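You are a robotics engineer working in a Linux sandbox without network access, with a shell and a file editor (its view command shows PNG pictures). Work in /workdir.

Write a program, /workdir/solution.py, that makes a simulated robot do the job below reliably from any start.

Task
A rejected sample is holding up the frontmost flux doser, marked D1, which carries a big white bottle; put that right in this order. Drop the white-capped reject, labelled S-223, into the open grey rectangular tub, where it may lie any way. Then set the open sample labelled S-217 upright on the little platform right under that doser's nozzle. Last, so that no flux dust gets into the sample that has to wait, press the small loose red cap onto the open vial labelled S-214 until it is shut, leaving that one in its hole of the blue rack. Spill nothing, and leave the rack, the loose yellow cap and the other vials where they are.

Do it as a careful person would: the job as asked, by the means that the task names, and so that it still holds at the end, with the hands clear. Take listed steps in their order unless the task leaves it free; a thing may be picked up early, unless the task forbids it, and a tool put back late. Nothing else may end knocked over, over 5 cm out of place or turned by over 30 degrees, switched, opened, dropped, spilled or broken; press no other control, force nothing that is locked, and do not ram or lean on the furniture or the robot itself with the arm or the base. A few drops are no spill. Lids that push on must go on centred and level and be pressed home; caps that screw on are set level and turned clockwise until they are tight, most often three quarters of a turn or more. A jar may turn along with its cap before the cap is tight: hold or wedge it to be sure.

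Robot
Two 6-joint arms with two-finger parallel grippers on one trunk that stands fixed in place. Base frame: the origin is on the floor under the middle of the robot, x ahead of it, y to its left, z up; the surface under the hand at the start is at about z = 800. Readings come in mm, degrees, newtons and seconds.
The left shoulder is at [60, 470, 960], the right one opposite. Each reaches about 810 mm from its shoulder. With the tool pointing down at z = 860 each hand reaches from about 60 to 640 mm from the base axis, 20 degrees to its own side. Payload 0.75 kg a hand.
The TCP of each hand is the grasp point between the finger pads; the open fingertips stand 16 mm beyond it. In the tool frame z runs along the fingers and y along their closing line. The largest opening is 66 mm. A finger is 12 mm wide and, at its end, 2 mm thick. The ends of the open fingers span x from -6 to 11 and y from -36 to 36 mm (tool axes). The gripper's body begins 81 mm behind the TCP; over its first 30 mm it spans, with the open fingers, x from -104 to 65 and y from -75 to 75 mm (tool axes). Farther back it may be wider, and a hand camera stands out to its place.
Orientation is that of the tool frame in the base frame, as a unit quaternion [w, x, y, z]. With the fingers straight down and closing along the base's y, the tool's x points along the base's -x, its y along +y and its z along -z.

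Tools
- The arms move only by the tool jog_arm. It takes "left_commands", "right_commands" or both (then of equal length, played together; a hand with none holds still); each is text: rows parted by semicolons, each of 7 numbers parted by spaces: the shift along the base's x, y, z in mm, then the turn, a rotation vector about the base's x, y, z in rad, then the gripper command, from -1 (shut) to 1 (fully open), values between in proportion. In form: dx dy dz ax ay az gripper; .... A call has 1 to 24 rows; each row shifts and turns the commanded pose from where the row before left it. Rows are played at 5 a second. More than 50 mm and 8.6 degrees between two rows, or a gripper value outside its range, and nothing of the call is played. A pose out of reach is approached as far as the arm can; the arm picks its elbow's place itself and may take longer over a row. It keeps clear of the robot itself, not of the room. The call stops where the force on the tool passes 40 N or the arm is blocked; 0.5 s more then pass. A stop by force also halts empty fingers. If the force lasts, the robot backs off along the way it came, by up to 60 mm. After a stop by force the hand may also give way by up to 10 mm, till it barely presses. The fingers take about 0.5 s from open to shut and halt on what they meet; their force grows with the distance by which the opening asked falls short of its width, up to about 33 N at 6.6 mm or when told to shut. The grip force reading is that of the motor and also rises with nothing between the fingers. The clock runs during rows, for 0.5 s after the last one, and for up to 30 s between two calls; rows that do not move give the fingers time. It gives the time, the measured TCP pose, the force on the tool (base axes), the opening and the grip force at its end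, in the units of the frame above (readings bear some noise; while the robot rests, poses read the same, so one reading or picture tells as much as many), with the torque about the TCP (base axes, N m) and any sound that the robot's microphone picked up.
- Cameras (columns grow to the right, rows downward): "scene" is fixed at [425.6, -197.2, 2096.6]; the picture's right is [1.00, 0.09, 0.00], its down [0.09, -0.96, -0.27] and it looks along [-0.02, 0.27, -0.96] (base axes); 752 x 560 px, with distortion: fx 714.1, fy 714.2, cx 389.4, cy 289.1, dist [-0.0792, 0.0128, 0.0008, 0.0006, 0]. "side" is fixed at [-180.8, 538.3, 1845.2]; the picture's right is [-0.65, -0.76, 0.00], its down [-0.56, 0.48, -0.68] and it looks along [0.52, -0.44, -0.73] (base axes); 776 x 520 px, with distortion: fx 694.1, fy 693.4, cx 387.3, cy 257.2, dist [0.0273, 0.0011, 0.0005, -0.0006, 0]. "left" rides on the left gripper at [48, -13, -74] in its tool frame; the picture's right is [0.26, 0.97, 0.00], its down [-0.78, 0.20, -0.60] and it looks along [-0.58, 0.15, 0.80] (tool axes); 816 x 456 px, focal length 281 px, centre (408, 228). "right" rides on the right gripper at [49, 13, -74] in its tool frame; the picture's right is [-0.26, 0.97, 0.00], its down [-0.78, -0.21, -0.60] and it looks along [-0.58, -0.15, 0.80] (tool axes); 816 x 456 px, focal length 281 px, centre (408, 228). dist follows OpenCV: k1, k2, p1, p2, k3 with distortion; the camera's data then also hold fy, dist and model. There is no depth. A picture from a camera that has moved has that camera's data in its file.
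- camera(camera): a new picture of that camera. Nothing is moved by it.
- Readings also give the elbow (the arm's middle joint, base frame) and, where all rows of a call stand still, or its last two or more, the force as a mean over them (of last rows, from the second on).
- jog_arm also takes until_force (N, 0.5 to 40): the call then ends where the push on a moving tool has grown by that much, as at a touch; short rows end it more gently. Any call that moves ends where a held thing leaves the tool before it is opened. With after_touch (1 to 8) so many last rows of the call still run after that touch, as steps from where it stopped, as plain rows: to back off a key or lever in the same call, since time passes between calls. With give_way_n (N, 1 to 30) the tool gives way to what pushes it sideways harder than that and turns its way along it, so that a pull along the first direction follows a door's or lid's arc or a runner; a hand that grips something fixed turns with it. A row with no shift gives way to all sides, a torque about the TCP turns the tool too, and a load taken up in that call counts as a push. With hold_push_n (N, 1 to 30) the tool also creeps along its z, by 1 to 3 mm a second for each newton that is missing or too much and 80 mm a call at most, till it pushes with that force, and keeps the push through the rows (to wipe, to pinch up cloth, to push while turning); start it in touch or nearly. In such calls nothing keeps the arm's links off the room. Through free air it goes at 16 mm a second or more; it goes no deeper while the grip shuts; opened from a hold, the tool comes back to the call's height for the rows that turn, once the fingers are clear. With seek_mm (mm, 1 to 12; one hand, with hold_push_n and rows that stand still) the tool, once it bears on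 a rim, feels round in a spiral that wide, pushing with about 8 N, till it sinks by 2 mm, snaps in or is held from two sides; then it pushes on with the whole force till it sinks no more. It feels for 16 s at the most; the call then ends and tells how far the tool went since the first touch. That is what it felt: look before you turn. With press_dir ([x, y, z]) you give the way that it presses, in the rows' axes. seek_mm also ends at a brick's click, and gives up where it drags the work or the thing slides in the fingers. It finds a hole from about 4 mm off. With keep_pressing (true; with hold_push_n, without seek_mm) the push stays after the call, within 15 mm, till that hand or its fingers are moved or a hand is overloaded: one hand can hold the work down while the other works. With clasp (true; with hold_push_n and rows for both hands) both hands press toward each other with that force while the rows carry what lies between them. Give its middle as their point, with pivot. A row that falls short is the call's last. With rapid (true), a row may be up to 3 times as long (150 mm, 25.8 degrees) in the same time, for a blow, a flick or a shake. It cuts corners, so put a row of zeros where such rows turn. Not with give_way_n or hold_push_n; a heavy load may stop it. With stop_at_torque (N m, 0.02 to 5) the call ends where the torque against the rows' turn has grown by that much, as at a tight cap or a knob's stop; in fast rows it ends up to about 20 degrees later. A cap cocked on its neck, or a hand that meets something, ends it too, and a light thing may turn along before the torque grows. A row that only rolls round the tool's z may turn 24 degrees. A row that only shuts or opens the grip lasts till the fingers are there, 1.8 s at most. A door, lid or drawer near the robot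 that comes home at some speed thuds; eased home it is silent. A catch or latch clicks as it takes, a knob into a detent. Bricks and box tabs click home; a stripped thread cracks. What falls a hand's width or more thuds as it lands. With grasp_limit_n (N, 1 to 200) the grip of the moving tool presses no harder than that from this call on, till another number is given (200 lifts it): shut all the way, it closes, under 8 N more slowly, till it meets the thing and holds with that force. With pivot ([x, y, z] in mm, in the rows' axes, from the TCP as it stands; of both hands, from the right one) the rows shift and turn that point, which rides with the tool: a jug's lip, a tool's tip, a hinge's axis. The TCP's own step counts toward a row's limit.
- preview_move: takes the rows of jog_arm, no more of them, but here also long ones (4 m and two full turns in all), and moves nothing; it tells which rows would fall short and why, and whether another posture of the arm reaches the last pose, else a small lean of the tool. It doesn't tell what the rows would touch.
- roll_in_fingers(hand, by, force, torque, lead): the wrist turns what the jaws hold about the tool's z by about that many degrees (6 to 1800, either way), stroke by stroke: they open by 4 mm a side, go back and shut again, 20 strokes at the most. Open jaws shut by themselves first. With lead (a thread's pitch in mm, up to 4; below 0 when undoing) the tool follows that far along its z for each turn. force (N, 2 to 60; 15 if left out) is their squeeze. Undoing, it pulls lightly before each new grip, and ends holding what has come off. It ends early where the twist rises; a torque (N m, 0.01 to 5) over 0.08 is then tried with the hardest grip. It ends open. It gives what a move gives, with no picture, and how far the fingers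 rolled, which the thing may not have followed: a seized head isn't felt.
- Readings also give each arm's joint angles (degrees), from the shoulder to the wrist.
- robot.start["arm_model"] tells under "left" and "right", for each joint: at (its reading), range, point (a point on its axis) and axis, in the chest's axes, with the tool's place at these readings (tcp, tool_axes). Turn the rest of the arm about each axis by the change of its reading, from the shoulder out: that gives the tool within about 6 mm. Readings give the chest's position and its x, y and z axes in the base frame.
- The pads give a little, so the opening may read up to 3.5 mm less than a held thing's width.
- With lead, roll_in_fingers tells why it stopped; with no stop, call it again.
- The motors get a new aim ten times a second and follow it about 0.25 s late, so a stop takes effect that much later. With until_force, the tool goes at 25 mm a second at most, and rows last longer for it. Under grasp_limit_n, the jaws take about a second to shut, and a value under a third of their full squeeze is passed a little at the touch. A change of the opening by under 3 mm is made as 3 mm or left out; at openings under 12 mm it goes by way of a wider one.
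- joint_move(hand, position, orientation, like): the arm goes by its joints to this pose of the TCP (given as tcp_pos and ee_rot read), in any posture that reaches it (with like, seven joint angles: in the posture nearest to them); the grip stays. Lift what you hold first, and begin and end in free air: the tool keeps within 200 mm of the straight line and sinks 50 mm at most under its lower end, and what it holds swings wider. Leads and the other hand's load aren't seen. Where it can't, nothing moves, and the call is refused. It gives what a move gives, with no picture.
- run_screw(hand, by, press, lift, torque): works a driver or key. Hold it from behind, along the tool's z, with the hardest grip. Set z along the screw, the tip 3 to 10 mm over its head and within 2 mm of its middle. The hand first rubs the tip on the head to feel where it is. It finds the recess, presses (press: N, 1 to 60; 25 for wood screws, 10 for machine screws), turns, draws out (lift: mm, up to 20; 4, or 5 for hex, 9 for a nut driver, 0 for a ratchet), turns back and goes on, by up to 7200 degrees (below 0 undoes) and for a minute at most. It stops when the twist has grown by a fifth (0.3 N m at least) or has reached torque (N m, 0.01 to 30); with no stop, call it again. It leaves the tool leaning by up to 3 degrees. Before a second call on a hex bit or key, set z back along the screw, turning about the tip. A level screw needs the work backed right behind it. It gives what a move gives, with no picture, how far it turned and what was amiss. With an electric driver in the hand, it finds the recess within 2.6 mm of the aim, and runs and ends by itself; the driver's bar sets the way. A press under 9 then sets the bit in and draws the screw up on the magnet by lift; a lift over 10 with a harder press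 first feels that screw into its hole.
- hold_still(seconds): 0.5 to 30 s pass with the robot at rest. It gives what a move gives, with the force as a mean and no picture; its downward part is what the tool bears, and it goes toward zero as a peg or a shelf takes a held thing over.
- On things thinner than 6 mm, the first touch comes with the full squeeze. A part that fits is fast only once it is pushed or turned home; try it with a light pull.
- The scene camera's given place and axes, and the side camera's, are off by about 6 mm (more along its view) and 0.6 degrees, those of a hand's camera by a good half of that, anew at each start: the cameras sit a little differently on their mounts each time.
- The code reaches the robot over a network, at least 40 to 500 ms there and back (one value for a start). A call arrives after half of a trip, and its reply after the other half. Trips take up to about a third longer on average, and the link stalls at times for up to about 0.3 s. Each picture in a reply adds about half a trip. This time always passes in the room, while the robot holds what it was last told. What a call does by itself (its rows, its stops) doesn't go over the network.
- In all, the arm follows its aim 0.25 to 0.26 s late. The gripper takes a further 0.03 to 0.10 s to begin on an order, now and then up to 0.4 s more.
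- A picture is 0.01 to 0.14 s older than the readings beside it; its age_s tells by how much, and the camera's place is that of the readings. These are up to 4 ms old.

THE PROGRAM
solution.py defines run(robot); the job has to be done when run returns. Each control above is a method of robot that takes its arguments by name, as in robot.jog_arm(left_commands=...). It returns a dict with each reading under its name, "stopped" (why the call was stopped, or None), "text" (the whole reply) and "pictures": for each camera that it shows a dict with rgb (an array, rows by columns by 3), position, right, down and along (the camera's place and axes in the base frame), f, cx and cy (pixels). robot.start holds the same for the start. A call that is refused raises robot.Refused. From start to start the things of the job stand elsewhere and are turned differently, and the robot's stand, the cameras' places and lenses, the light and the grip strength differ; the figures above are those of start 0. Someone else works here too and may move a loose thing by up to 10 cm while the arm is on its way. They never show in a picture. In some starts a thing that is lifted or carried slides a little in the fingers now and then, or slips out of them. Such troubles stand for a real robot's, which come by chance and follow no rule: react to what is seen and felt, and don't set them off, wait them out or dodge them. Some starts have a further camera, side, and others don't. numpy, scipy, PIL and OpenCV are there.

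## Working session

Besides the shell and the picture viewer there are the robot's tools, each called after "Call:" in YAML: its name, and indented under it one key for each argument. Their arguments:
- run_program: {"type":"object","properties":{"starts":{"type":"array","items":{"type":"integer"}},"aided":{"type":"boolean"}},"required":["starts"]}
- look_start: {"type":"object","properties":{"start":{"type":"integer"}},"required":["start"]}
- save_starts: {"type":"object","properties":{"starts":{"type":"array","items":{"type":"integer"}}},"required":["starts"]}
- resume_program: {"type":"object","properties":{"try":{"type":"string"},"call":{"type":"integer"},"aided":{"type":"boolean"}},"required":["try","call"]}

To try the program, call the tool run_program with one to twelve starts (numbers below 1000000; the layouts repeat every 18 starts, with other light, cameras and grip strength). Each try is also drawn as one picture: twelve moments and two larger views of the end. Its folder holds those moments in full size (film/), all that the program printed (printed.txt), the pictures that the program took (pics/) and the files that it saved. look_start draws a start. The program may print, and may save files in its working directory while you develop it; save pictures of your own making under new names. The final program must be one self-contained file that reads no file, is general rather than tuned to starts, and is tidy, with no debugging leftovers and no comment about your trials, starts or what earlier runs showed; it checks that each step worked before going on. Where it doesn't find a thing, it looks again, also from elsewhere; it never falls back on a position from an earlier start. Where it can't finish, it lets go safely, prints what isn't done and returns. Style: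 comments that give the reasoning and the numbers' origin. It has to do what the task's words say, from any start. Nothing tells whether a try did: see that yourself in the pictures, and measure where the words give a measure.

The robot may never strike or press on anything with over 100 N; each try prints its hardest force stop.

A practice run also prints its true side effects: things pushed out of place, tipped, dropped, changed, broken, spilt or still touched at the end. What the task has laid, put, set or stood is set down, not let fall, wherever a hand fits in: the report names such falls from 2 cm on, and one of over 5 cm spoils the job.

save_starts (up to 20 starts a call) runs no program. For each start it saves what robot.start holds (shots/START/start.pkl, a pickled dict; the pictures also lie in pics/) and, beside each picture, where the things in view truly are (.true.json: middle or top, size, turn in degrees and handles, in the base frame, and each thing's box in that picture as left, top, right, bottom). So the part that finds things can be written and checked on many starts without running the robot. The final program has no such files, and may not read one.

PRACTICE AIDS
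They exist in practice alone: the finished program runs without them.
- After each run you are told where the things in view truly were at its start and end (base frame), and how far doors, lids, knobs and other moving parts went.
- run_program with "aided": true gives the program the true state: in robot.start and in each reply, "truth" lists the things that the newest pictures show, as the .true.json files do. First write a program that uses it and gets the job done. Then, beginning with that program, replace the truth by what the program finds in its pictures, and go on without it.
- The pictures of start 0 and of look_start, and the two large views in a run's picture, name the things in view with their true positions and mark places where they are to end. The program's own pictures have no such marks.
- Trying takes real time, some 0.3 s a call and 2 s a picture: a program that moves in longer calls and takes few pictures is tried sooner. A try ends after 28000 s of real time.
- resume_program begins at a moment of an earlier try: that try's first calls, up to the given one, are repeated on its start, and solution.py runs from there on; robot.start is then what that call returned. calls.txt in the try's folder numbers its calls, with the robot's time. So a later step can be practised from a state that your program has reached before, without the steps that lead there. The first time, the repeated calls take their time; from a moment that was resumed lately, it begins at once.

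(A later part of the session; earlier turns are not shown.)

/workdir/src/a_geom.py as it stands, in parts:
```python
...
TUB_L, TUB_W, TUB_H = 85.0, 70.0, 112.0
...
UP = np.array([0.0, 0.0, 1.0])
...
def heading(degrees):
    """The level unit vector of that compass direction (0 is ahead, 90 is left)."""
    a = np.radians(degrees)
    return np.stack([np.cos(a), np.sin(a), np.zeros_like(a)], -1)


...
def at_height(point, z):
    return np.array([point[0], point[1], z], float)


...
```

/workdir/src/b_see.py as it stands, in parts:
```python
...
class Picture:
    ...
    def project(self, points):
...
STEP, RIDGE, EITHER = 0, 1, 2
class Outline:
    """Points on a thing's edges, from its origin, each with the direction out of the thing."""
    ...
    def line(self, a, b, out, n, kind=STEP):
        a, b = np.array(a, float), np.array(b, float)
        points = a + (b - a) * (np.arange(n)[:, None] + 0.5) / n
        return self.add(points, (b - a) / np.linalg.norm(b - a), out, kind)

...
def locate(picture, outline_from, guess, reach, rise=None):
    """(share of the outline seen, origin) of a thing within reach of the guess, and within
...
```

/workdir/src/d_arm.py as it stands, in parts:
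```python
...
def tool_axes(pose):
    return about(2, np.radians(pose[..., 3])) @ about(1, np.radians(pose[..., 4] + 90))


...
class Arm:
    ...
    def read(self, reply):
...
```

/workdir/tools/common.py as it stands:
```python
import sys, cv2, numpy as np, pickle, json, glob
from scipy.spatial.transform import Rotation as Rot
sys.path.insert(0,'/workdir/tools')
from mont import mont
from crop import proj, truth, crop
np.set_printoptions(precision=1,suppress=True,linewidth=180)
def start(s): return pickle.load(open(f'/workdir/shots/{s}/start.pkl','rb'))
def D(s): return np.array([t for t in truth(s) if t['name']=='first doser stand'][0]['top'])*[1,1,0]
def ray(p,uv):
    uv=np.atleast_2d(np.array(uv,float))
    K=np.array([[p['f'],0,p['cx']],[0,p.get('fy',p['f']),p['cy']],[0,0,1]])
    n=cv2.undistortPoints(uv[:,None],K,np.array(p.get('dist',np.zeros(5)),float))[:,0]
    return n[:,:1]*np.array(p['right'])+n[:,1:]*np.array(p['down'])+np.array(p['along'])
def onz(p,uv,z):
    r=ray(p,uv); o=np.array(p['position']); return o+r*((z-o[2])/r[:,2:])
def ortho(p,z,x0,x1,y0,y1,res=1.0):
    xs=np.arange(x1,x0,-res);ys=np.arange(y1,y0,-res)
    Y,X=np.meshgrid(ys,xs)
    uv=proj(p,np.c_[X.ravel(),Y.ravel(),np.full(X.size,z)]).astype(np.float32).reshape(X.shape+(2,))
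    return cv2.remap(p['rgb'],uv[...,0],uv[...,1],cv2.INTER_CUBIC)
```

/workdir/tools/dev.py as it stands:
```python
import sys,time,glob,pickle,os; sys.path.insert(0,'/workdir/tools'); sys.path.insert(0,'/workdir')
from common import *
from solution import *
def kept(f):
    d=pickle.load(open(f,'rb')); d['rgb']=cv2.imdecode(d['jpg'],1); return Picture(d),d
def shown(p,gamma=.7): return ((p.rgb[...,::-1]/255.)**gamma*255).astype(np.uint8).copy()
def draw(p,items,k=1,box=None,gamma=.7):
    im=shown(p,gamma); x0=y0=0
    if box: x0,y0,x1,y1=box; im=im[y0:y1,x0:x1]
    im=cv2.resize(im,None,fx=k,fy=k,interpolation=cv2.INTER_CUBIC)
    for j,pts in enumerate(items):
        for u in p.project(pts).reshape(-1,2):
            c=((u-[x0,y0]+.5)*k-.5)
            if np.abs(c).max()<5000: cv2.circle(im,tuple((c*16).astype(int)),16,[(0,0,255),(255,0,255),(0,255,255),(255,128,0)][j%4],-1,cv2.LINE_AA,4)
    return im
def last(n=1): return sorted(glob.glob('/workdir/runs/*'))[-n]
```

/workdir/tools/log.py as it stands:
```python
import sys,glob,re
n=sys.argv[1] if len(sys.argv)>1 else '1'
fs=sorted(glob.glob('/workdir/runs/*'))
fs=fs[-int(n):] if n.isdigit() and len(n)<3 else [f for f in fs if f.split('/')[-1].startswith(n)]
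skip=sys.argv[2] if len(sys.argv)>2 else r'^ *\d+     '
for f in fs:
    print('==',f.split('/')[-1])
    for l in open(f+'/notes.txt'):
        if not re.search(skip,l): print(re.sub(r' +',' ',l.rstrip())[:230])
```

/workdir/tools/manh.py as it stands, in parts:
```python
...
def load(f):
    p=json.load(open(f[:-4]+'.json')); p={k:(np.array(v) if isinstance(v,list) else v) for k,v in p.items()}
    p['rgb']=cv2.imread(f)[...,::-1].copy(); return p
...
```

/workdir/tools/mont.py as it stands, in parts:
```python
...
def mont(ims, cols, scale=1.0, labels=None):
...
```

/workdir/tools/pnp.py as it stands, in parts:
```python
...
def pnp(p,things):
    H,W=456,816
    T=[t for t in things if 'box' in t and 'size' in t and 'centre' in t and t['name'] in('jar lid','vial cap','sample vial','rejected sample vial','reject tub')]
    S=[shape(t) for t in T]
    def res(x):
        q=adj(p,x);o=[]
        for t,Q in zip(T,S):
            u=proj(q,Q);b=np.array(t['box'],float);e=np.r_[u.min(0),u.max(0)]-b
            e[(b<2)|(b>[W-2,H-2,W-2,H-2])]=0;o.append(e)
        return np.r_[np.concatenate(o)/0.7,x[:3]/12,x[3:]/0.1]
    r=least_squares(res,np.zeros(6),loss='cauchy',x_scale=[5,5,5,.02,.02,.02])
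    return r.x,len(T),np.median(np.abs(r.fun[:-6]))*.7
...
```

Call:
run_program:
  starts: [63,64,65,66,67,68]
  aided: true

```text
start 63: the program ran to its end; ended at 57 s after 37 calls; force stops 0; side effects: none; picture: runs/017_start63/film.png
truly, at the start (base frame, mm): rejected sample vial middle [706.0, 320.0, 1026.0], turned -90.0 degrees; reject tub middle [381.0, 31.0, 856.0], turned 42.0 degrees; sample vial middle [294.0, 177.0, 831.0], turned -43.0 degrees; first doser stand top [706.0, 320.0, 995.0], turned -90.0 degrees; sample vial middle [423.0, -172.0, 835.0], turned -90.0 degrees; front clamp shoe middle [471.0, 453.0, 1273.0], slid to -0.0 (shut 0.0, open 4.0); jar lid middle [437.0, -475.0, 859.0], turned -90.0 degrees; front mixer clamp middle [471.0, 434.0, 1268.0], turned to 0.0 degrees (shut 0.0, open 155.0); front mixer cup middle [481.0, 433.0, 1206.0], turned to 0.0 degrees (shut 0.0, open 360.0); jar lid middle [437.0, -390.0, 859.0], turned -90.0 degrees; limestone jar middle [437.0, -475.0, 831.0], turned -90.0 degrees; iron ore jar middle [437.0, -390.0, 831.0], turned -90.0 degrees; vial cap middle [423.0, -256.0, 865.0], turned -90.0 degrees; vial cap middle [350.0, -300.0, 804.0], turned -90.0 degrees; dosed sample vial middle [423.0, -256.0, 835.0], turned -90.0 degrees; sample spoon middle [472.0, -565.0, 807.0], turned 0.0 degrees
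truly, at the end (base frame, mm): rejected sample vial middle [706.0, 320.0, 1026.0], turned -90.0 degrees; reject tub middle [381.0, 31.0, 856.0], turned 42.0 degrees; sample vial middle [294.0, 177.0, 831.0], turned -43.0 degrees; first doser stand top [706.0, 320.0, 995.0], turned -90.0 degrees; sample vial middle [425.0, -171.0, 835.0], turned -90.0 degrees; vial cap middle [425.0, -171.0, 865.0], turned -66.0 degrees; vial cap middle [423.0, -256.0, 865.0], turned -90.0 degrees; blank vial middle [465.0, -172.0, 835.0], turned -90.0 degrees; blank vial middle [465.0, -214.0, 835.0], turned -90.0 degrees; small vial rack middle [444.0, -235.0, 821.0], turned -90.0 degrees; dosed sample vial middle [423.0, -256.0, 835.0], turned -90.0 degrees; rear mixer button middle [529.0, -74.0, 856.0], slid to -0.0 (shut 0.0, open 4.0); steel sample cup middle [572.0, -190.0, 820.0], turned -90.0 degrees; vial cap middle [350.0, -300.0, 804.0], turned -90.0 degrees; front mixer button middle [529.0, -26.0, 856.0], slid to -0.0 (shut 0.0, open 4.0); emergency stop button middle [610.0, -70.0, 874.0], slid to 0.0 (shut 0.0, open 8.0)
truly, parts that move: front clamp shoe slides from 0 (shut) to 4 (open) mm: -0 at the start, -0 to -0 on the way, -0 at the end; front mixer clamp turns from 0 (shut) to 155 (open) degrees: 0 at the start, 0 to 0 on the way, 0 at the end; front mixer cup turns from 0 (shut) to 360 (open) degrees: 0 at the start, 0 to 0 on the way, 0 at the end; rear mixer button slides from 0 (shut) to 4 (open) mm: -0 at the start, -0 to -0 on the way, -0 at the end; front mixer button slides from 0 (shut) to 4 (open) mm: -0 at the start, -0 to -0 on the way, -0 at the end; dose button slides from 0 (shut) to 4 (open) mm: -0 at the start, -0 to -0 on the way, -0 at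 the end; grams dial turns from 0 (shut) to 100 (open) degrees: 0 at the start, 0 to 0 on the way, 0 at the end; vial drawer slides from 0 (shut) to 400 (open) mm: 0 at the start, 0 to 0 on the way, 0 at the end

start 64: the program ran to its end; ended at 76 s after 39 calls; force stops 0; side effects: none; picture: runs/017_start64/film.png
truly, at the start (base frame, mm): rejected sample vial middle [756.0, 370.0, 1026.0], turned -90.0 degrees; reject tub middle [406.0, 71.0, 856.0], turned 27.0 degrees; sample vial middle [382.0, 166.0, 831.0], turned 128.0 degrees; first doser stand top [756.0, 370.0, 995.0], turned -90.0 degrees; sample vial middle [480.0, -122.0, 835.0], turned -90.0 degrees; front clamp shoe middle [521.0, 503.0, 1273.0], slid to -0.0 (shut 0.0, open 4.0); front mixer clamp middle [521.0, 484.0, 1268.0], turned to 0.0 degrees (shut 0.0, open 155.0); front mixer cup middle [532.0, 483.0, 1206.0], turned to 0.0 degrees (shut 0.0, open 360.0); jar lid middle [494.0, -425.0, 859.0], turned -90.0 degrees; jar lid middle [494.0, -340.0, 859.0], turned -90.0 degrees; limestone jar middle [494.0, -425.0, 831.0], turned -90.0 degrees; iron ore jar middle [494.0, -340.0, 831.0], turned -90.0 degrees; sponge middle [509.0, -600.0, 816.0]; vial cap middle [400.0, -250.0, 804.0], turned -90.0 degrees; vial cap middle [480.0, -206.0, 865.0], turned -90.0 degrees; sample spoon middle [529.0, -515.0, 807.0], turned 0.0 degrees
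truly, at the end (base frame, mm): rejected sample vial middle [756.0, 370.0, 1026.0], turned -90.0 degrees; reject tub middle [406.0, 71.0, 856.0], turned 27.0 degrees; sample vial middle [382.0, 166.0, 831.0], turned 128.0 degrees; first doser stand top [756.0, 370.0, 995.0], turned -90.0 degrees; sample vial middle [482.0, -121.0, 835.0], turned -93.0 degrees; vial cap middle [482.0, -121.0, 865.0], turned -101.0 degrees; vial cap middle [480.0, -206.0, 865.0], turned -90.0 degrees; blank vial middle [522.0, -122.0, 835.0], turned -90.0 degrees; blank vial middle [522.0, -164.0, 835.0], turned -90.0 degrees; small vial rack middle [501.0, -185.0, 821.0], turned -90.0 degrees; dosed sample vial middle [480.0, -206.0, 835.0], turned -90.0 degrees; rear mixer button middle [579.0, -24.0, 856.0], slid to -0.0 (shut 0.0, open 4.0); steel sample cup middle [629.0, -140.0, 820.0], turned -90.0 degrees; front mixer button middle [579.0, 24.0, 856.0], slid to -0.0 (shut 0.0, open 4.0); vial cap middle [400.0, -250.0, 804.0], turned -90.0 degrees; emergency stop button middle [660.0, -20.0, 874.0], slid to 0.0 (shut 0.0, open 8.0)
truly, parts that move: front clamp shoe slides from 0 (shut) to 4 (open) mm: -0 at the start, -0 to -0 on the way, -0 at the end; front mixer clamp turns from 0 (shut) to 155 (open) degrees: 0 at the start, 0 to 0 on the way, 0 at the end; front mixer cup turns from 0 (shut) to 360 (open) degrees: 0 at the start, 0 to 0 on the way, 0 at the end; rear mixer button slides from 0 (shut) to 4 (open) mm: -0 at the start, -0 to -0 on the way, -0 at the end; front mixer button slides from 0 (shut) to 4 (open) mm: -0 at the start, -0 to -0 on the way, -0 at the end; dose button slides from 0 (shut) to 4 (open) mm: -0 at the start, -0 to -0 on the way, -0 at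 the end; grams dial turns from 0 (shut) to 100 (open) degrees: 0 at the start, 0 to 0 on the way, 0 at the end; emergency stop button slides from 0 (shut) to 8 (open) mm: 0 at the start, 0 to 0 on the way, 0 at the end

start 65: the program ran to its end; ended at 88 s after 41 calls; force stops 0; side effects: none; picture: runs/017_start65/film.png
truly, at the start (base frame, mm): rejected sample vial middle [706.0, 370.0, 1026.0], turned -90.0 degrees; reject tub middle [447.0, 64.0, 856.0], turned 91.0 degrees; sample vial middle [374.0, 229.0, 831.0], turned 14.0 degrees; first doser stand top [706.0, 370.0, 995.0], turned -90.0 degrees; sample vial middle [435.0, -122.0, 835.0], turned -90.0 degrees; front mixer clamp middle [471.0, 484.0, 1268.0], turned to 0.0 degrees (shut 0.0, open 155.0); front mixer cup middle [481.0, 483.0, 1206.0], turned to 0.0 degrees (shut 0.0, open 360.0); jar lid middle [449.0, -425.0, 859.0], turned -90.0 degrees; jar lid middle [449.0, -340.0, 859.0], turned -90.0 degrees; limestone jar middle [449.0, -425.0, 831.0], turned -90.0 degrees; iron ore jar middle [449.0, -340.0, 831.0], turned -90.0 degrees; sponge middle [464.0, -600.0, 816.0]; sample spoon middle [484.0, -515.0, 807.0], turned 0.0 degrees; vial cap middle [435.0, -206.0, 865.0], turned -90.0 degrees; vial cap middle [350.0, -250.0, 804.0], turned -90.0 degrees; porcelain crucible middle [574.0, -450.0, 820.0], turned -90.0 degrees
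truly, at the end (base frame, mm): rejected sample vial middle [706.0, 370.0, 1026.0], turned -90.0 degrees; reject tub middle [447.0, 64.0, 856.0], turned 91.0 degrees; sample vial middle [374.0, 229.0, 831.0], turned 14.0 degrees; first doser stand top [706.0, 370.0, 995.0], turned -90.0 degrees; sample vial middle [436.0, -121.0, 835.0], turned -90.0 degrees; vial cap middle [436.0, -121.0, 865.0], turned -70.0 degrees; vial cap middle [435.0, -206.0, 865.0], turned -90.0 degrees; blank vial middle [477.0, -122.0, 835.0], turned -90.0 degrees; blank vial middle [477.0, -164.0, 835.0], turned -90.0 degrees; small vial rack middle [456.0, -185.0, 821.0], turned -90.0 degrees; rear mixer button middle [529.0, -24.0, 856.0], slid to -0.0 (shut 0.0, open 4.0); steel sample cup middle [584.0, -140.0, 820.0], turned -90.0 degrees; front mixer button middle [529.0, 24.0, 856.0], slid to -0.0 (shut 0.0, open 4.0); vial cap middle [350.0, -250.0, 804.0], turned -90.0 degrees; emergency stop button middle [610.0, -20.0, 874.0], slid to 0.0 (shut 0.0, open 8.0); jar lid middle [449.0, -340.0, 859.0], turned -90.0 degrees
truly, parts that move: front mixer clamp turns from 0 (shut) to 155 (open) degrees: 0 at the start, 0 to 0 on the way, 0 at the end; front mixer cup turns from 0 (shut) to 360 (open) degrees: 0 at the start, 0 to 0 on the way, 0 at the end; rear mixer button slides from 0 (shut) to 4 (open) mm: -0 at the start, -0 to -0 on the way, -0 at the end; front mixer button slides from 0 (shut) to 4 (open) mm: -0 at the start, -0 to -0 on the way, -0 at the end; dose button slides from 0 (shut) to 4 (open) mm: -0 at the start, -0 to -0 on the way, -0 at the end; grams dial turns from 0 (shut) to 100 (open) degrees: 0 at the start, 0 to 0 on the way, 0 at the end; vial drawer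 slides from 0 (shut) to 400 (open) mm: 0 at the start, 0 to 0 on the way, 0 at the end; emergency stop button slides from 0 (shut) to 8 (open) mm: 0 at the start, 0 to 0 on the way, 0 at the end

start 66: the program ran to its end; ended at 76 s after 42 calls; force stops 0; side effects: none; picture: runs/017_start66/film.png
truly, at the start (base frame, mm): rejected sample vial middle [706.0, 320.0, 1026.0], turned -90.0 degrees; reject tub middle [235.0, 190.0, 856.0], turned -91.0 degrees; sample vial middle [350.0, 179.0, 831.0], turned -144.0 degrees; first doser stand top [706.0, 320.0, 995.0], turned -90.0 degrees; sample vial middle [419.0, -172.0, 835.0], turned -90.0 degrees; front clamp shoe middle [471.0, 453.0, 1273.0], slid to -0.0 (shut 0.0, open 4.0); front mixer clamp middle [471.0, 434.0, 1268.0], turned to 0.0 degrees (shut 0.0, open 155.0); front mixer cup middle [481.0, 433.0, 1206.0], turned to 0.0 degrees (shut 0.0, open 360.0); jar lid middle [433.0, -475.0, 859.0], turned -90.0 degrees; jar lid middle [433.0, -390.0, 859.0], turned -90.0 degrees; limestone jar middle [433.0, -475.0, 831.0], turned -90.0 degrees; iron ore jar middle [433.0, -390.0, 831.0], turned -90.0 degrees; vial cap middle [419.0, -256.0, 865.0], turned -90.0 degrees; vial cap middle [350.0, -300.0, 804.0], turned -90.0 degrees; dosed sample vial middle [419.0, -256.0, 835.0], turned -90.0 degrees; sample spoon middle [468.0, -565.0, 807.0], turned 0.0 degrees
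truly, at the end (base frame, mm): rejected sample vial middle [706.0, 320.0, 1026.0], turned -90.0 degrees; reject tub middle [235.0, 190.0, 856.0], turned -91.0 degrees; sample vial middle [350.0, 179.0, 831.0], turned -144.0 degrees; first doser stand top [706.0, 320.0, 995.0], turned -90.0 degrees; sample vial middle [420.0, -170.0, 835.0], turned -93.0 degrees; vial cap middle [413.0, -172.0, 868.0], turned -67.0 degrees; vial cap middle [419.0, -256.0, 865.0], turned -90.0 degrees; blank vial middle [461.0, -172.0, 835.0], turned -90.0 degrees; blank vial middle [461.0, -214.0, 835.0], turned -90.0 degrees; dosed sample vial middle [419.0, -256.0, 835.0], turned -90.0 degrees; small vial rack middle [440.0, -235.0, 821.0], turned -90.0 degrees; rear mixer button middle [529.0, -74.0, 856.0], slid to -0.0 (shut 0.0, open 4.0); vial cap middle [350.0, -300.0, 804.0], turned -90.0 degrees; steel sample cup middle [568.0, -190.0, 820.0], turned -90.0 degrees; front mixer button middle [529.0, -26.0, 856.0], slid to -0.0 (shut 0.0, open 4.0); jar lid middle [433.0, -390.0, 859.0], turned -90.0 degrees
truly, parts that move: front clamp shoe slides from 0 (shut) to 4 (open) mm: -0 at the start, -0 to -0 on the way, -0 at the end; front mixer clamp turns from 0 (shut) to 155 (open) degrees: 0 at the start, 0 to 0 on the way, 0 at the end; front mixer cup turns from 0 (shut) to 360 (open) degrees: 0 at the start, 0 to 0 on the way, 0 at the end; rear mixer button slides from 0 (shut) to 4 (open) mm: -0 at the start, -0 to -0 on the way, -0 at the end; front mixer button slides from 0 (shut) to 4 (open) mm: -0 at the start, -0 to -0 on the way, -0 at the end; dose button slides from 0 (shut) to 4 (open) mm: -0 at the start, -0 to -0 on the way, -0 at the end; grams dial turns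 from 0 (shut) to 100 (open) degrees: 0 at the start, 0 to 0 on the way, 0 at the end; vial drawer slides from 0 (shut) to 400 (open) mm: 0 at the start, 0 to 0 on the way, 0 at the end

start 67: the program ran to its end; ended at 88 s after 43 calls; force stops 0; side effects: none; picture: runs/017_start67/film.png
truly, at the start (base frame, mm): rejected sample vial middle [706.0, 220.0, 1026.0], turned -90.0 degrees; reject tub middle [356.0, -14.0, 856.0], turned -173.0 degrees; sample vial middle [419.0, 105.0, 831.0], turned -120.0 degrees; first doser stand top [706.0, 220.0, 995.0], turned -90.0 degrees; sample vial middle [557.0, -272.0, 835.0], turned -90.0 degrees; front mixer cup middle [481.0, 333.0, 1206.0], turned to 0.0 degrees (shut 0.0, open 360.0); front mixer clamp middle [471.0, 334.0, 1268.0], turned to 0.0 degrees (shut 0.0, open 155.0); vial cap middle [350.0, -400.0, 804.0], turned -90.0 degrees; jar lid middle [571.0, -490.0, 859.0], turned -90.0 degrees; vial cap middle [557.0, -356.0, 865.0], turned -90.0 degrees; jar lid middle [571.0, -575.0, 859.0], turned -90.0 degrees; iron ore jar middle [571.0, -490.0, 831.0], turned -90.0 degrees; dosed sample vial middle [557.0, -356.0, 835.0], turned -90.0 degrees; limestone jar middle [571.0, -575.0, 831.0], turned -90.0 degrees
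truly, at the end (base frame, mm): rejected sample vial middle [706.0, 220.0, 1026.0], turned -90.0 degrees; reject tub middle [356.0, -14.0, 856.0], turned -173.0 degrees; sample vial middle [419.0, 105.0, 831.0], turned -120.0 degrees; first doser stand top [706.0, 220.0, 995.0], turned -90.0 degrees; sample vial middle [558.0, -272.0, 835.0], turned -92.0 degrees; vial cap middle [558.0, -272.0, 866.0], turned -49.0 degrees; vial cap middle [557.0, -356.0, 865.0], turned -90.0 degrees; blank vial middle [599.0, -272.0, 835.0], turned -90.0 degrees; blank vial middle [599.0, -314.0, 835.0], turned -90.0 degrees; rear mixer button middle [529.0, -174.0, 856.0], slid to -0.0 (shut 0.0, open 4.0); small vial rack middle [578.0, -335.0, 821.0], turned -90.0 degrees; dosed sample vial middle [557.0, -356.0, 835.0], turned -90.0 degrees; emergency stop button middle [610.0, -170.0, 874.0], slid to 0.0 (shut 0.0, open 8.0); front mixer button middle [529.0, -126.0, 856.0], slid to -0.0 (shut 0.0, open 4.0); steel sample cup middle [706.0, -290.0, 820.0], turned -90.0 degrees; dose button middle [529.0, -78.0, 856.0], slid to -0.0 (shut 0.0, open 4.0)
truly, parts that move: front mixer cup turns from 0 (shut) to 360 (open) degrees: 0 at the start, 0 to 0 on the way, 0 at the end; front mixer clamp turns from 0 (shut) to 155 (open) degrees: 0 at the start, 0 to 0 on the way, 0 at the end; rear mixer button slides from 0 (shut) to 4 (open) mm: -0 at the start, -0 to -0 on the way, -0 at the end; front mixer button slides from 0 (shut) to 4 (open) mm: -0 at the start, -0 to -0 on the way, -0 at the end; dose button slides from 0 (shut) to 4 (open) mm: -0 at the start, -0 to -0 on the way, -0 at the end; grams dial turns from 0 (shut) to 100 (open) degrees: 0 at the start, 0 to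 0 on the way, 0 at the end; vial drawer slides from 0 (shut) to 400 (open) mm: 0 at the start, 0 to 0 on the way, 0 at the end; emergency stop button slides from 0 (shut) to 8 (open) mm: 0 at the start, 0 to 0 on the way, 0 at the end

start 68: the program ran to its end; ended at 99 s after 45 calls; force stops 0; side effects: none; picture: runs/017_start68/film.png
truly, at the start (base frame, mm): rejected sample vial middle [706.0, 220.0, 1026.0], turned -90.0 degrees; reject tub middle [274.0, -103.0, 856.0], turned -4.0 degrees; sample vial middle [372.0, 17.0, 831.0], turned -88.0 degrees; first doser stand top [706.0, 220.0, 995.0], turned -90.0 degrees; sample vial middle [431.0, -272.0, 835.0], turned -90.0 degrees; front mixer cup middle [481.0, 333.0, 1206.0], turned to 0.0 degrees (shut 0.0, open 360.0); front mixer clamp middle [471.0, 334.0, 1268.0], turned to 0.0 degrees (shut 0.0, open 155.0); vial cap middle [431.0, -356.0, 865.0], turned -90.0 degrees; vial cap middle [350.0, -170.0, 804.0], turned -90.0 degrees; blank vial middle [473.0, -272.0, 835.0], turned -90.0 degrees; rear mixer button middle [529.0, -174.0, 856.0], slid to -0.0 (shut 0.0, open 4.0); front mixer button middle [529.0, -126.0, 856.0], slid to -0.0 (shut 0.0, open 4.0); dosed sample vial middle [431.0, -356.0, 835.0], turned -90.0 degrees; blank vial middle [473.0, -314.0, 835.0], turned -90.0 degrees; dose button middle [529.0, -78.0, 856.0], slid to -0.0 (shut 0.0, open 4.0); small vial rack middle [452.0, -335.0, 821.0], turned -90.0 degrees
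truly, at the end (base frame, mm): rejected sample vial middle [706.0, 220.0, 1026.0], turned -90.0 degrees; reject tub middle [274.0, -103.0, 856.0], turned -4.0 degrees; sample vial middle [372.0, 17.0, 831.0], turned -88.0 degrees; first doser stand top [706.0, 220.0, 995.0], turned -90.0 degrees; sample vial middle [432.0, -272.0, 835.0], turned -90.0 degrees; vial cap middle [432.0, -272.0, 865.0], turned -125.0 degrees; vial cap middle [431.0, -356.0, 865.0], turned -90.0 degrees; blank vial middle [473.0, -272.0, 835.0], turned -90.0 degrees; blank vial middle [473.0, -314.0, 835.0], turned -90.0 degrees; small vial rack middle [452.0, -335.0, 821.0], turned -90.0 degrees; dosed sample vial middle [431.0, -356.0, 835.0], turned -90.0 degrees; rear mixer button middle [529.0, -174.0, 856.0], slid to -0.0 (shut 0.0, open 4.0); steel sample cup middle [580.0, -290.0, 820.0], turned -90.0 degrees; front mixer button middle [529.0, -126.0, 856.0], slid to -0.0 (shut 0.0, open 4.0); vial cap middle [350.0, -400.0, 804.0], turned -90.0 degrees; emergency stop button middle [610.0, -170.0, 874.0], slid to 0.0 (shut 0.0, open 8.0)
truly, parts that move: front mixer cup turns from 0 (shut) to 360 (open) degrees: 0 at the start, 0 to 0 on the way, 0 at the end; front mixer clamp turns from 0 (shut) to 155 (open) degrees: 0 at the start, 0 to 0 on the way, 0 at the end; rear mixer button slides from 0 (shut) to 4 (open) mm: -0 at the start, -0 to -0 on the way, -0 at the end; front mixer button slides from 0 (shut) to 4 (open) mm: -0 at the start, -0 to -0 on the way, -0 at the end; dose button slides from 0 (shut) to 4 (open) mm: -0 at the start, -0 to -0 on the way, -0 at the end; grams dial turns from 0 (shut) to 100 (open) degrees: 0 at the start, 0 to 0 on the way, 0 at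 the end; vial drawer slides from 0 (shut) to 400 (open) mm: 0 at the start, 0 to 0 on the way, 0 at the end; emergency stop button slides from 0 (shut) to 8 (open) mm: 0 at the start, 0 to 0 on the way, 0 at the end
```

```bash
cd /workdir && python3 tools/log.py 017 'turn|fix|fing|picture|trim|survey|plan|follow|heard' | sed "s/'vial cap', //; s/'sample vial', //; s/('small vial rack.*//; s/\.0,/,/g; s/\.0\]/]/g" | grep -v 'sight the red\|sight S-214' | cut -c1-130
```

```text
== 017_start63
 22 cap in hand [ 4.8 -0. 11.8] F [ 3. 3. -7.4]
 27 offset [-0. 0. 0.]
 33 cap gauge 0.75 [ 1.4 -0.2 -0.1] (([420, -174, 892], 0), ([423, -172, 835], 0), 
 35 settled (([422, -173, 873], 1), ([423, -172, 835], 0), 
 38 down [ 1.1 1.6 -1.3] (([424, -172, 869], 5), ([424, -171, 835], 2), 
 40 open (([424, -172, 866], 0), ([424, -172, 835], 0), 
 42 sight cap 0.85 [ 1.2 0.2 -0.1]
 49 touch (([426, -171, 866], 2), ([425, -171, 835], 2), 
 50 press 8 F [3.4 4. 9.5] drift [-0.3 -0.1 -0.3] False ([426, -171, 866], 1)
 51 press 12 F [-1.6 -0.2 10.8] drift [-0.4 -0.6 -0.6] False ([425, -171, 866], 1)
 52 press 16 F [-6.7 -5.5 14.2] drift [-1. -1. -1.4] False ([425, -171, 866], 2)
 53 press 20 F [-5.4 -4. 19.7] drift [-1.1 -1.1 -2.1] True ([425, -171, 865], 1)
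 54 snapped True (([425, -171, 865], 1), ([425, -171, 835], 1), 
 57 end (([425, -171, 865], 0), ([425, -171, 835], 0), 
== 017_start64
 27 cap in hand [ 5.8 0. 12.4] F [13.1 17.4 -6.2]
 34 offset [ 0. -0. 0.]
 41 cap gauge 0.75 [ 2.7 0.4 -1.1] (([477, -124, 892], 2), ([480, -122, 835], 0), 
 48 settled (([479, -123, 874], 2), ([480, -122, 835], 0), 
 51 down [ 0.7 0.8 -2. ] (([480, -123, 867], 7), ([481, -123, 835], 2), 
 55 open (([482, -123, 866], 0), ([482, -123, 835], 0), 
 57 sight cap 0.90 [ 1.5 -0.5 0.4]
 66 touch (([483, -121, 866], 1), ([482, -122, 835], 1), 
 67 press 8 F [-0.3 -1.1 7.1] drift [ 0. -0.4 -0.2] False ([483, -122, 866], 1)
 68 press 12 F [-2.2 -2.5 11.7] drift [-0.5 -0.7 -0.6] False ([482, -122, 866], 0)
 70 press 16 F [ 7.2 3.8 18.3] drift [-0.5 -0.5 -0.8] False ([482, -122, 866], 0)
 71 press 20 F [-1.1 -2.2 20.4] drift [-1.3 -0.6 -2.1] True ([482, -122, 865], 1)
 72 snapped True (([482, -121, 865], 0), ([482, -121, 835], 0), 
 75 end (([482, -121, 865], 0), ([482, -121, 835], 0), 
== 017_start65
 34 cap in hand [ 4. -0. 13.1] F [ 1.7 2.8 -5.7]
 40 offset [-0. 0. 0.]
 48 cap gauge 0.93 [1.4 0.1 1.4] (([435, -121, 898], 4), ([435, -122, 835], 0), 
 59 settled (([433, -123, 875], 4), ([435, -122, 835], 0), 
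 62 down [1.5 1.2 0.1] (([435, -122, 870], 3), ([436, -121, 835], 2), 
 66 open (([435, -121, 866], 0), ([435, -121, 835], 0), 
 69 sight cap 0.83 [0.4 0.9 0.1]
 78 touch (([437, -121, 866], 1), ([436, -121, 835], 1), 
 79 press 8 F [-8.2 -6.2 6.5] drift [-1. -0.1 -0.3] False ([436, -121, 866], 0)
 80 press 12 F [-0.6 -0.5 12.7] drift [-0.7 -0.3 -0.5] False ([436, -121, 866], 0)
 82 press 16 F [-0.6 0.8 17.1] drift [-0. -0.1 -0.8] False ([437, -121, 866], 0)
 83 press 20 F [-4.7 -3.5 19.1] drift [-0.5 -0.6 -1.9] True ([436, -121, 865], 0)
 84 snapped True (([437, -121, 865], 0), ([436, -121, 835], 0), 
 87 end (([436, -121, 865], 0), ([436, -121, 835], 0), 
== 017_start66
 23 cap in hand [ 2.5 -0. 12.7] F [ 1.5 2.8 -4.7]
 29 offset [-3. -0.2 0. ]
 36 cap gauge 0.85 [ 2.8 -0.8 -0.7] (([414, -173, 896], 0), ([419, -172, 835], 0), 
 50 settled (([413, -174, 874], 0), ([419, -172, 835], 0), 
 52 down [ 1.3 1.8 -0.6] (([415, -173, 870], 1), ([420, -171, 835], 1), 
 55 open (([413, -172, 868], 18), ([420, -170, 835], 0), 
 58 sight cap 0.61 [-7.2 -1.5 4.1]
 65 touch (([413, -172, 868], 18), ([420, -170, 835], 0), 
 66 press 8 F [-1.4 -0.7 3.8] drift [-0.9 0.1 -0.3] False ([412, -172, 868], 18)
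 68 press 12 F [ 3.1 3. 12.8] drift [-1. -0.3 -0.8] False ([412, -173, 867], 19)
 69 press 16 F [-1.6 -2.2 16.2] drift [-0.7 -0.8 -1. ] False ([412, -173, 867], 19)
 70 press 20 F [ 2.4 1.8 22.3] drift [-0.8 -0.3 -1.1] False ([412, -173, 867], 19)
 71 press 24 F [-4.3 -4.3 22.7] drift [-1.2 -0.1 -1.2] False ([412, -172, 867], 19)
 72 press 28 F [ 2.2 0.3 33.1] drift [-0.5 -0.1 -1.3] False ([412, -172, 867], 19)
 73 snapped False (([413, -172, 868], 18), ([420, -170, 835], 1), 
 76 end (([413, -172, 868], 18), ([420, -170, 835], 0), 
== 017_start67
 33 cap in hand [ 2.5 -0. 12.2] F [ 4.3 6.8 -7.4]
 40 offset [-2. 0.3 0. ]
 48 cap gauge 0.96 [-0.9 -1.4 2.1] (([556, -274, 894], 1), ([557, -272, 835], 0), 
 55 settled (([554, -272, 875], 1), ([557, -272, 835], 0), 
 58 down [ 1. 1.7 -1. ] (([555, -269, 870], 0), ([558, -272, 835], 0), 
 62 open (([556, -269, 869], 9), ([558, -271, 835], 0), 
 64 sight cap 0.69 [-2.4 1.9 3.9]
 73 touch (([556, -269, 868], 9), ([558, -271, 835], 0), 
 74 press 8 F [5.2 1.7 8.3] drift [-0.3 0. -0.4] False ([555, -269, 868], 9)
 76 press 12 F [ 3.5 1.1 11.8] drift [-0.6 0.7 -0.8] False ([555, -269, 868], 10)
 77 press 16 F [ 5. 2.2 15.5] drift [-0.8 0.3 -1.7] False ([555, -269, 868], 12)
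 78 press 20 F [-3.4 -1.2 20.2] drift [-1.1 -0.2 -2.2] False ([555, -269, 867], 13)
 80 press 24 F [-1.4 0.5 25.2] drift [-0.8 -0.4 -2.2] False ([555, -270, 867], 13)
 81 press 28 F [-11.4 -1.3 27.1] drift [-0.7 -0.7 -2.5] False ([555, -270, 867], 13)
 82 press 32 F [-0.2 0.4 33.8] drift [-0.8 -0.4 -2.5] False ([555, -270, 867], 13)
 84 snapped False (([558, -272, 866], 0), ([558, -272, 835], 0), 
 87 end (([558, -272, 866], 0), ([558, -272, 835], 0), 
== 017_start68
 34 cap in hand [ 4.6 0. 14.5] F [ 0.2 0.3 -8.2]
 41 offset [ 2. -2.3 0. ]
 48 cap gauge 0.85 [ 0.8 -0.2 0.6] (([432, -273, 896], 1), ([431, -272, 835], 0), 
 67 settled (([433, -275, 875], 1), ([431, -272, 835], 0), 
 70 down [-0.2 4.3 -0.3] (([433, -271, 870], 0), ([432, -272, 835], 0), 
 73 open (([432, -272, 866], 0), ([432, -271, 835], 0), 
 76 sight cap 0.98 [1.4 0.4 0.2]
 88 touch (([433, -271, 866], 0), ([433, -271, 835], 0), 
 89 press 8 F [-1.4 0.2 4.7] drift [-1.7 3. 0.2] False ([432, -269, 867], 2)
 90 press 12 F [ 1.7 1.9 10.4] drift [-1.1 0.8 -0.6] False ([432, -271, 866], 0)
 91 press 16 F [ 1.1 1.1 14.7] drift [-1.3 0.2 -1.1] False ([432, -271, 866], 1)
 92 press 20 F [ 0. 1.4 19.3] drift [-1.4 -0.1 -1.3] False ([432, -272, 866], 1)
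 94 press 24 F [ 0.5 -0.5 22.4] drift [-1.3 -0.6 -2.1] True ([432, -272, 865], 0)
 95 snapped True (([432, -270, 865], 2), ([432, -271, 835], 2), 
 98 end (([432, -272, 865], 0), ([432, -272, 835], 0), 
```

```bash
cd /workdir && cat > tools/fittub.py <<'E'
exec(open('/workdir/tools/dev.py').read())
np.set_printoptions(precision=2)
def near_tub(eye,yaw,v=(42.5,35,2.4,42.5,35,5)):
    L,W,t,Lb,Wb,c=v
    o=Outline(full=0.2); facing=[]
    for side in range(4):
        out, along = heading(yaw + 90 * side), heading(yaw + 90 * side + 90)
        far, half = (L,W)[::1 if side % 2 == 0 else -1]; fb,hb=(Lb,Wb)[::1 if side % 2 == 0 else -1]
        e=along*(half-7)
        o.line(out*(far-t)-e,out*(far-t)+e,-out,9,STEP)
        if eye@out<far: o.line(out*far-e,out*far+e,out,9,EITHER)
        else: o.line(out*fb-e-UP*TUB_H,out*fb+e-UP*TUB_H,out,5,EITHER)
    return o
if __name__=='__main__':
    fs=[f for r in ('60','61','62') for f in sorted(glob.glob('runs/016_start%s/k*drop_reject*'%r))[:1]+sorted(glob.glob('runs/016_start%s/k*take_sample*'%r))[:1]]
    ims=[]
    for f in fs:
        p,d=kept(f); t=[t for t in d['truth'] if t['name']=='reject tub'][0]
        g=at_height(t['centre'],912); yaw=t['yaw']
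        s,pl=locate(p,lambda e:near_tub(e,yaw),g,25)
        print(f,s,pl-g,np.linalg.norm(pl-p.pos))
        u=p.project(pl-UP*30).astype(int); x0=int(np.clip(u[0]-110,0,816-220)); y0=int(np.clip(u[1]-110,0,456-220))
        ims.append(draw(p,[near_tub(p.pos-pl,yaw).points+pl],2.6,(x0,y0,x0+220,y0+220)))
    cv2.imwrite('view/a.png',mont(ims,3,1,[f[5:] for f in fs]))
E
python3 tools/fittub.py
```

```text
runs/016_start60/k006_drop_reject.pkl 0.7861970663070679 [11.78 15.05 -8.97] 266.90212039453087
runs/016_start60/k010_take_sample.pkl 0.4027603566646576 [ 15.23 -13.16   9.43] 256.50750009326174
runs/016_start61/k006_drop_reject.pkl 0.9210167527198792 [-2.98 -0.44 -8.42] 267.69583267649557
runs/016_start61/k010_take_sample.pkl 0.2838379442691803 [-15.5   17.16 -30.92] 177.97361599119043
runs/016_start62/k006_drop_reject.pkl 0.8010725378990173 [9.24 4.45 3.81] 262.40339202890425
runs/016_start62/k010_take_sample.pkl 0.0 [-19.08  34.95 -11.54] 116.00270930762524
```

View /workdir/view/a.png

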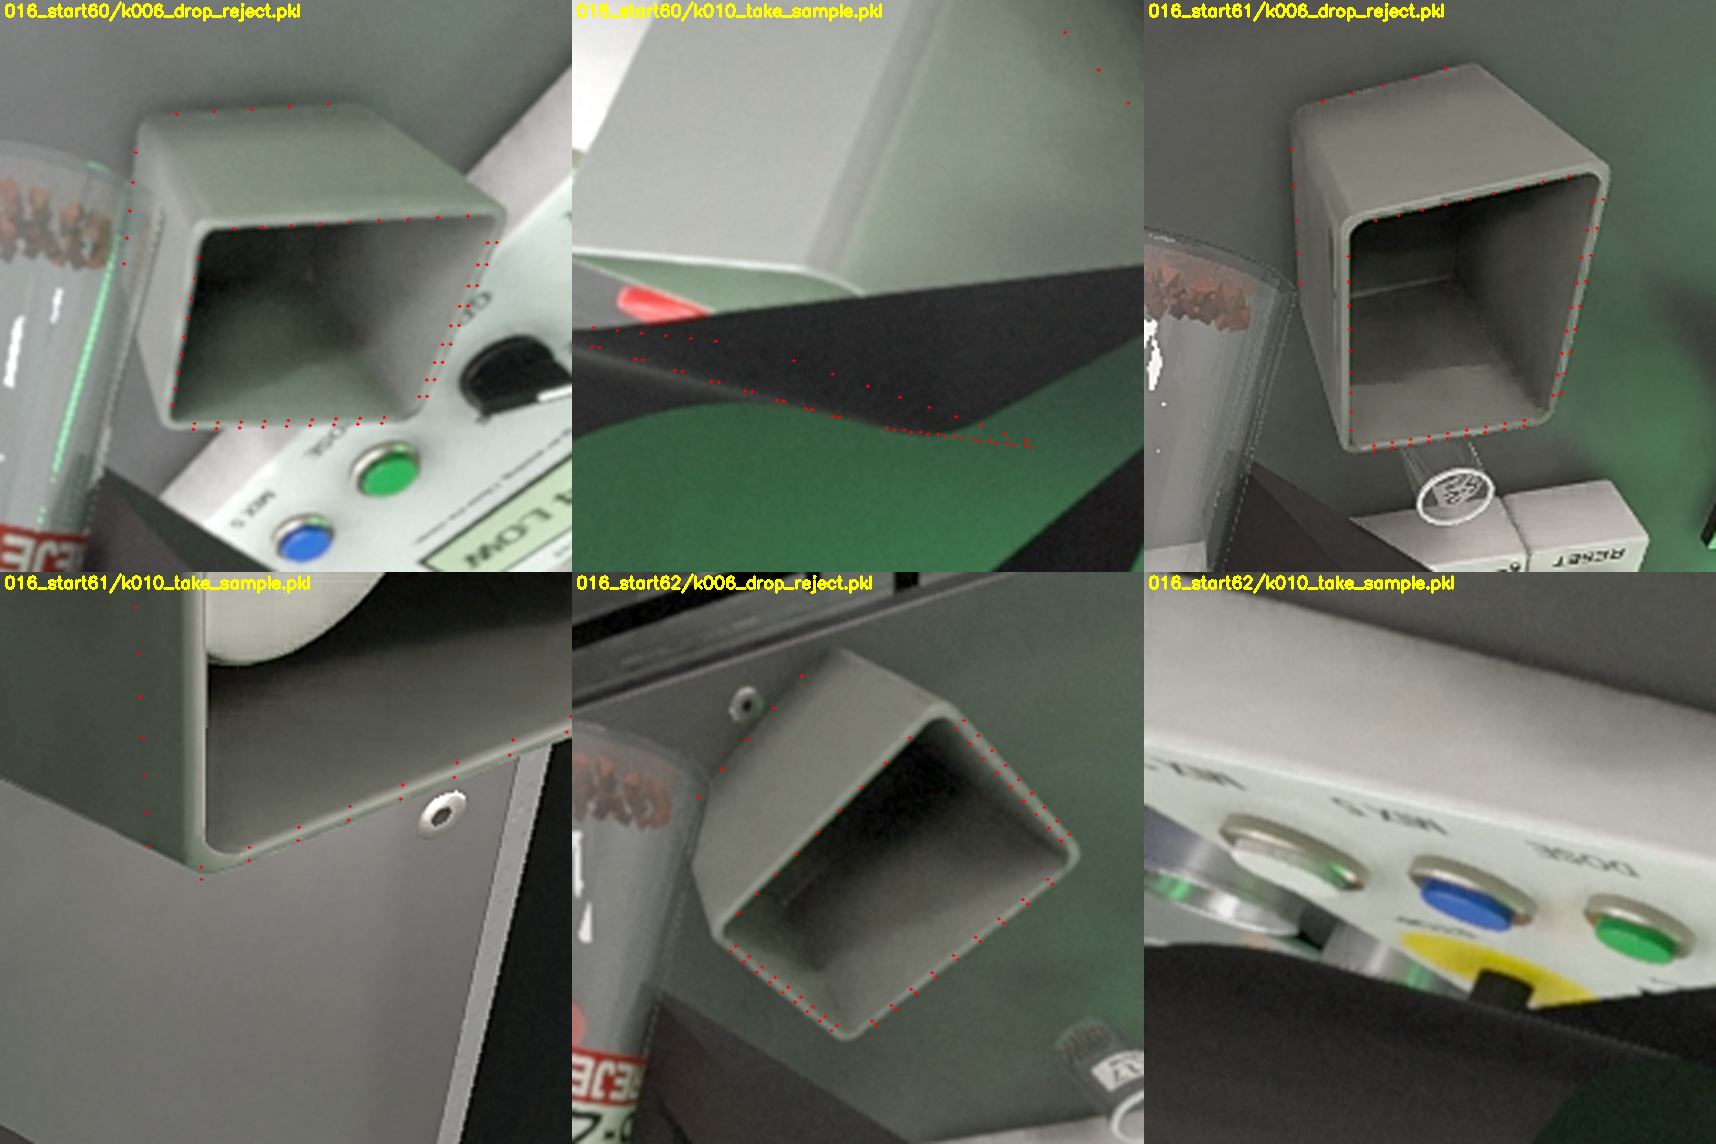

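```bash
cd /workdir && cat > /tmp/w.py <<'E'
exec(open('/workdir/tools/dev.py').read())
np.set_printoptions(precision=1)
for r in sorted(glob.glob('runs/016*')):
    print(r)
    for f in sorted(glob.glob(r+'/k*.pkl')):
        d=pickle.load(open(f,'rb'))
        if 'tcp' not in d or not d['truth']: continue
        read=d['tcp']-d['shift']; A=d['axes']; RA=d['turn'].T@A
        # true tcp from held vial
        name={'take_reject':'rejected sample vial','drop_reject':'rejected sample vial','seat_sample':'sample vial','press_cap':'vial cap'}.get(f.split('_',2)[-1][:-4])
        if name is None or d['gap']>40: continue
        T=[t for t in d['truth'] if t['name']==name]
        if not T: continue
        t=min(T,key=lambda t:np.linalg.norm(t['centre']-read))
        c={'rejected sample vial':tool_axes(np.array([0,0,0,0,25.])).T@[4,0,-9],'sample vial':tool_axes(np.array([0,0,0,0,25.])).T@[4,0,-17],'vial cap':np.array([5,0,16])}[name]
        true=np.array(t['centre'])-A@c
        print(f[-22:-4],d['pose'],'turn',np.degrees(Rot.from_matrix(d['turn']).as_rotvec()),'tcp err',true-read,'wrist err',(true-A[:,2]*200)-(read-RA[:,2]*200))
E
python3 /tmp/w.py
```

```text
runs/016_start60
0/k005_take_reject [ 706.6  326.4 1055.9   24.5   24.6] turn [-3.8  0.3  1.8] tcp err [ 1.2 10.  -5.6] wrist err [ 4.  10.   0.2]
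0/k006_drop_reject [ 302.8   80.5 1059.7  -78.3   80. ] turn [-1.2  1.8  2.1] tcp err [-2.4  0.9  0. ] wrist err [ 2.7  4.7 -0.3]
0/k007_drop_reject [410.9  76.3 942.  -78.3  38. ] turn [-2.3  2.7  3. ] tcp err [6.  3.4 3.9] wrist err [ 3.7  6.6 -0.7]
0/k013_seat_sample [ 642.9  296.8 1064.1   24.6   24.3] turn [-3.6  0.5  2.2] tcp err [-2.1  8.3 -6.2] wrist err [ 1.2  7.  -0.4]
0/k014_seat_sample [ 665.6  307.3 1064.1   24.6   24.3] turn [-3.7  0.3  1.6] tcp err [-2.   7.9 -6.3] wrist err [ 0.6  8.2 -0.6]
0/k015_seat_sample [ 706.5  326.  1064.1   24.6   24.3] turn [-3.8  0.3  1.7] tcp err [-1.3  7.3 -6.1] wrist err [ 1.4  7.6 -0.1]
0/k016_seat_sample [ 706.5  326.  1039.1   24.6   24.3] turn [-3.7  0.4  1.9] tcp err [-1.8  8.2 -6.6] wrist err [ 1.3  7.6 -0.5]
t60/k022_press_cap [ 428.1 -167.7  930.6   44.6   63.3] turn [ 1.2  1.5 -1.2] tcp err [ 2.4 -7.9 -0.6] wrist err [  5.5 -10.4  -0.5]
t60/k023_press_cap [ 428.1 -167.7  910.6   44.6   63.3] turn [ 1.   1.5 -1.3] tcp err [ 3.3 -8.1 -0.9] wrist err [ 6.3 -9.8 -0.4]
runs/016_start61
1/k005_take_reject [ 694.2  215.2 1054.5   19.4   24.9] turn [-0.4  1.1  0.4] tcp err [ 4.9  7.7 -2.4] wrist err [7.  7.  1.4]
1/k006_drop_reject [ 227.9    1.4 1059.7  -28.2   80. ] turn [ 0.1  1.5 -0.8] tcp err [7.9 1.3 4.9] wrist err [13.4  1.4  5.8]
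1/k007_drop_reject [300.5  81.6 942.  -28.2  38. ] turn [-0.1  0.5  1.2] tcp err [10.1  5.7  7.9] wrist err [9.6 2.7 9.1]
1/k017_seat_sample [ 628.5  191.3 1063.7   19.4   24.7] turn [-0.3  1.2  0.6] tcp err [ 2.1  7.6 -4.4] wrist err [ 4.5  6.1 -0.6]
1/k018_seat_sample [ 652.1  199.6 1063.7   19.4   24.7] turn [-0.3  1.1  0.5] tcp err [ 2.9  7.3 -4.8] wrist err [ 5.1  6.1 -1.1]
1/k019_seat_sample [ 694.5  214.6 1063.7   19.4   24.7] turn [-0.4  1.2  0.3] tcp err [ 3.   6.1 -4.5] wrist err [ 5.1  5.7 -0.4]
1/k020_seat_sample [ 694.5  214.6 1038.7   19.4   24.7] turn [-0.4  1.1  0.3] tcp err [ 2.2  7.5 -5.1] wrist err [ 4.   7.  -1.5]
t61/k026_press_cap [ 449.6 -275.7  931.4   44.4   64.6] turn [-0.1 -1.7 -0.3] tcp err [-0.6  1.2  1. ] wrist err [-6.1  1.7 -0.8]
t61/k027_press_cap [ 449.6 -275.7  911.4   44.4   64.6] turn [-0.  -2.3 -0.2] tcp err [-0.6  1.6  0.5] wrist err [-8.1  1.9 -2. ]
runs/016_start62
2/k005_take_reject [ 708.   324.  1055.1   24.3   24.7] turn [ 2.6 -1.6 -2.1] tcp err [-0.2 -8.3  6.5] wrist err [-5.4 -6.4 -1.6]
2/k006_drop_reject [ 211.2  -16.4 1062.   -32.4   90. ] turn [-0.5 -2.6 -1.2] tcp err [-0.3 -6.6 -1.6] wrist err [-8.9 -4.9 -1.8]
2/k007_drop_reject [267.5  72.2 942.  -32.4  38. ] turn [-0.  -1.9 -3.2] tcp err [ -7.3 -10.7   2.3] wrist err [-7.  -3.5 -2. ]
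2/k013_seat_sample [ 643.2  295.3 1063.4   24.3   24.7] turn [ 2.4 -1.7 -2.2] tcp err [ -2.7 -10.1  10.2] wrist err [-8.1 -7.4  2. ]
2/k014_seat_sample [ 665.9  305.6 1063.4   24.3   24.7] turn [ 2.4 -1.6 -2.2] tcp err [-2.1 -9.8 10.2] wrist err [-7.4 -7.1  2.5]
2/k015_seat_sample [ 706.9  324.1 1063.4   24.3   24.7] turn [ 2.5 -1.7 -2.1] tcp err [-2.9 -8.8 10.9] wrist err [-8.3 -6.7  2.8]
2/k016_seat_sample [ 706.9  324.1 1038.4   24.3   24.7] turn [ 2.5 -1.6 -2.1] tcp err [-3.2 -9.9 10. ] wrist err [-8.5 -7.7  2. ]
t62/k022_press_cap [ 469.9 -164.4  931.9   44.3   64.2] turn [ 0.4 -0.1  0.7] tcp err [-1.3 -2.7  2.1] wrist err [-0.9 -4.6  1.6]
t62/k023_press_cap [ 469.9 -164.4  911.9   44.3   64.2] turn [0.3 0.  0.8] tcp err [-0.7 -1.8  1.9] wrist err [ 0.2 -3.7  1.6]
```

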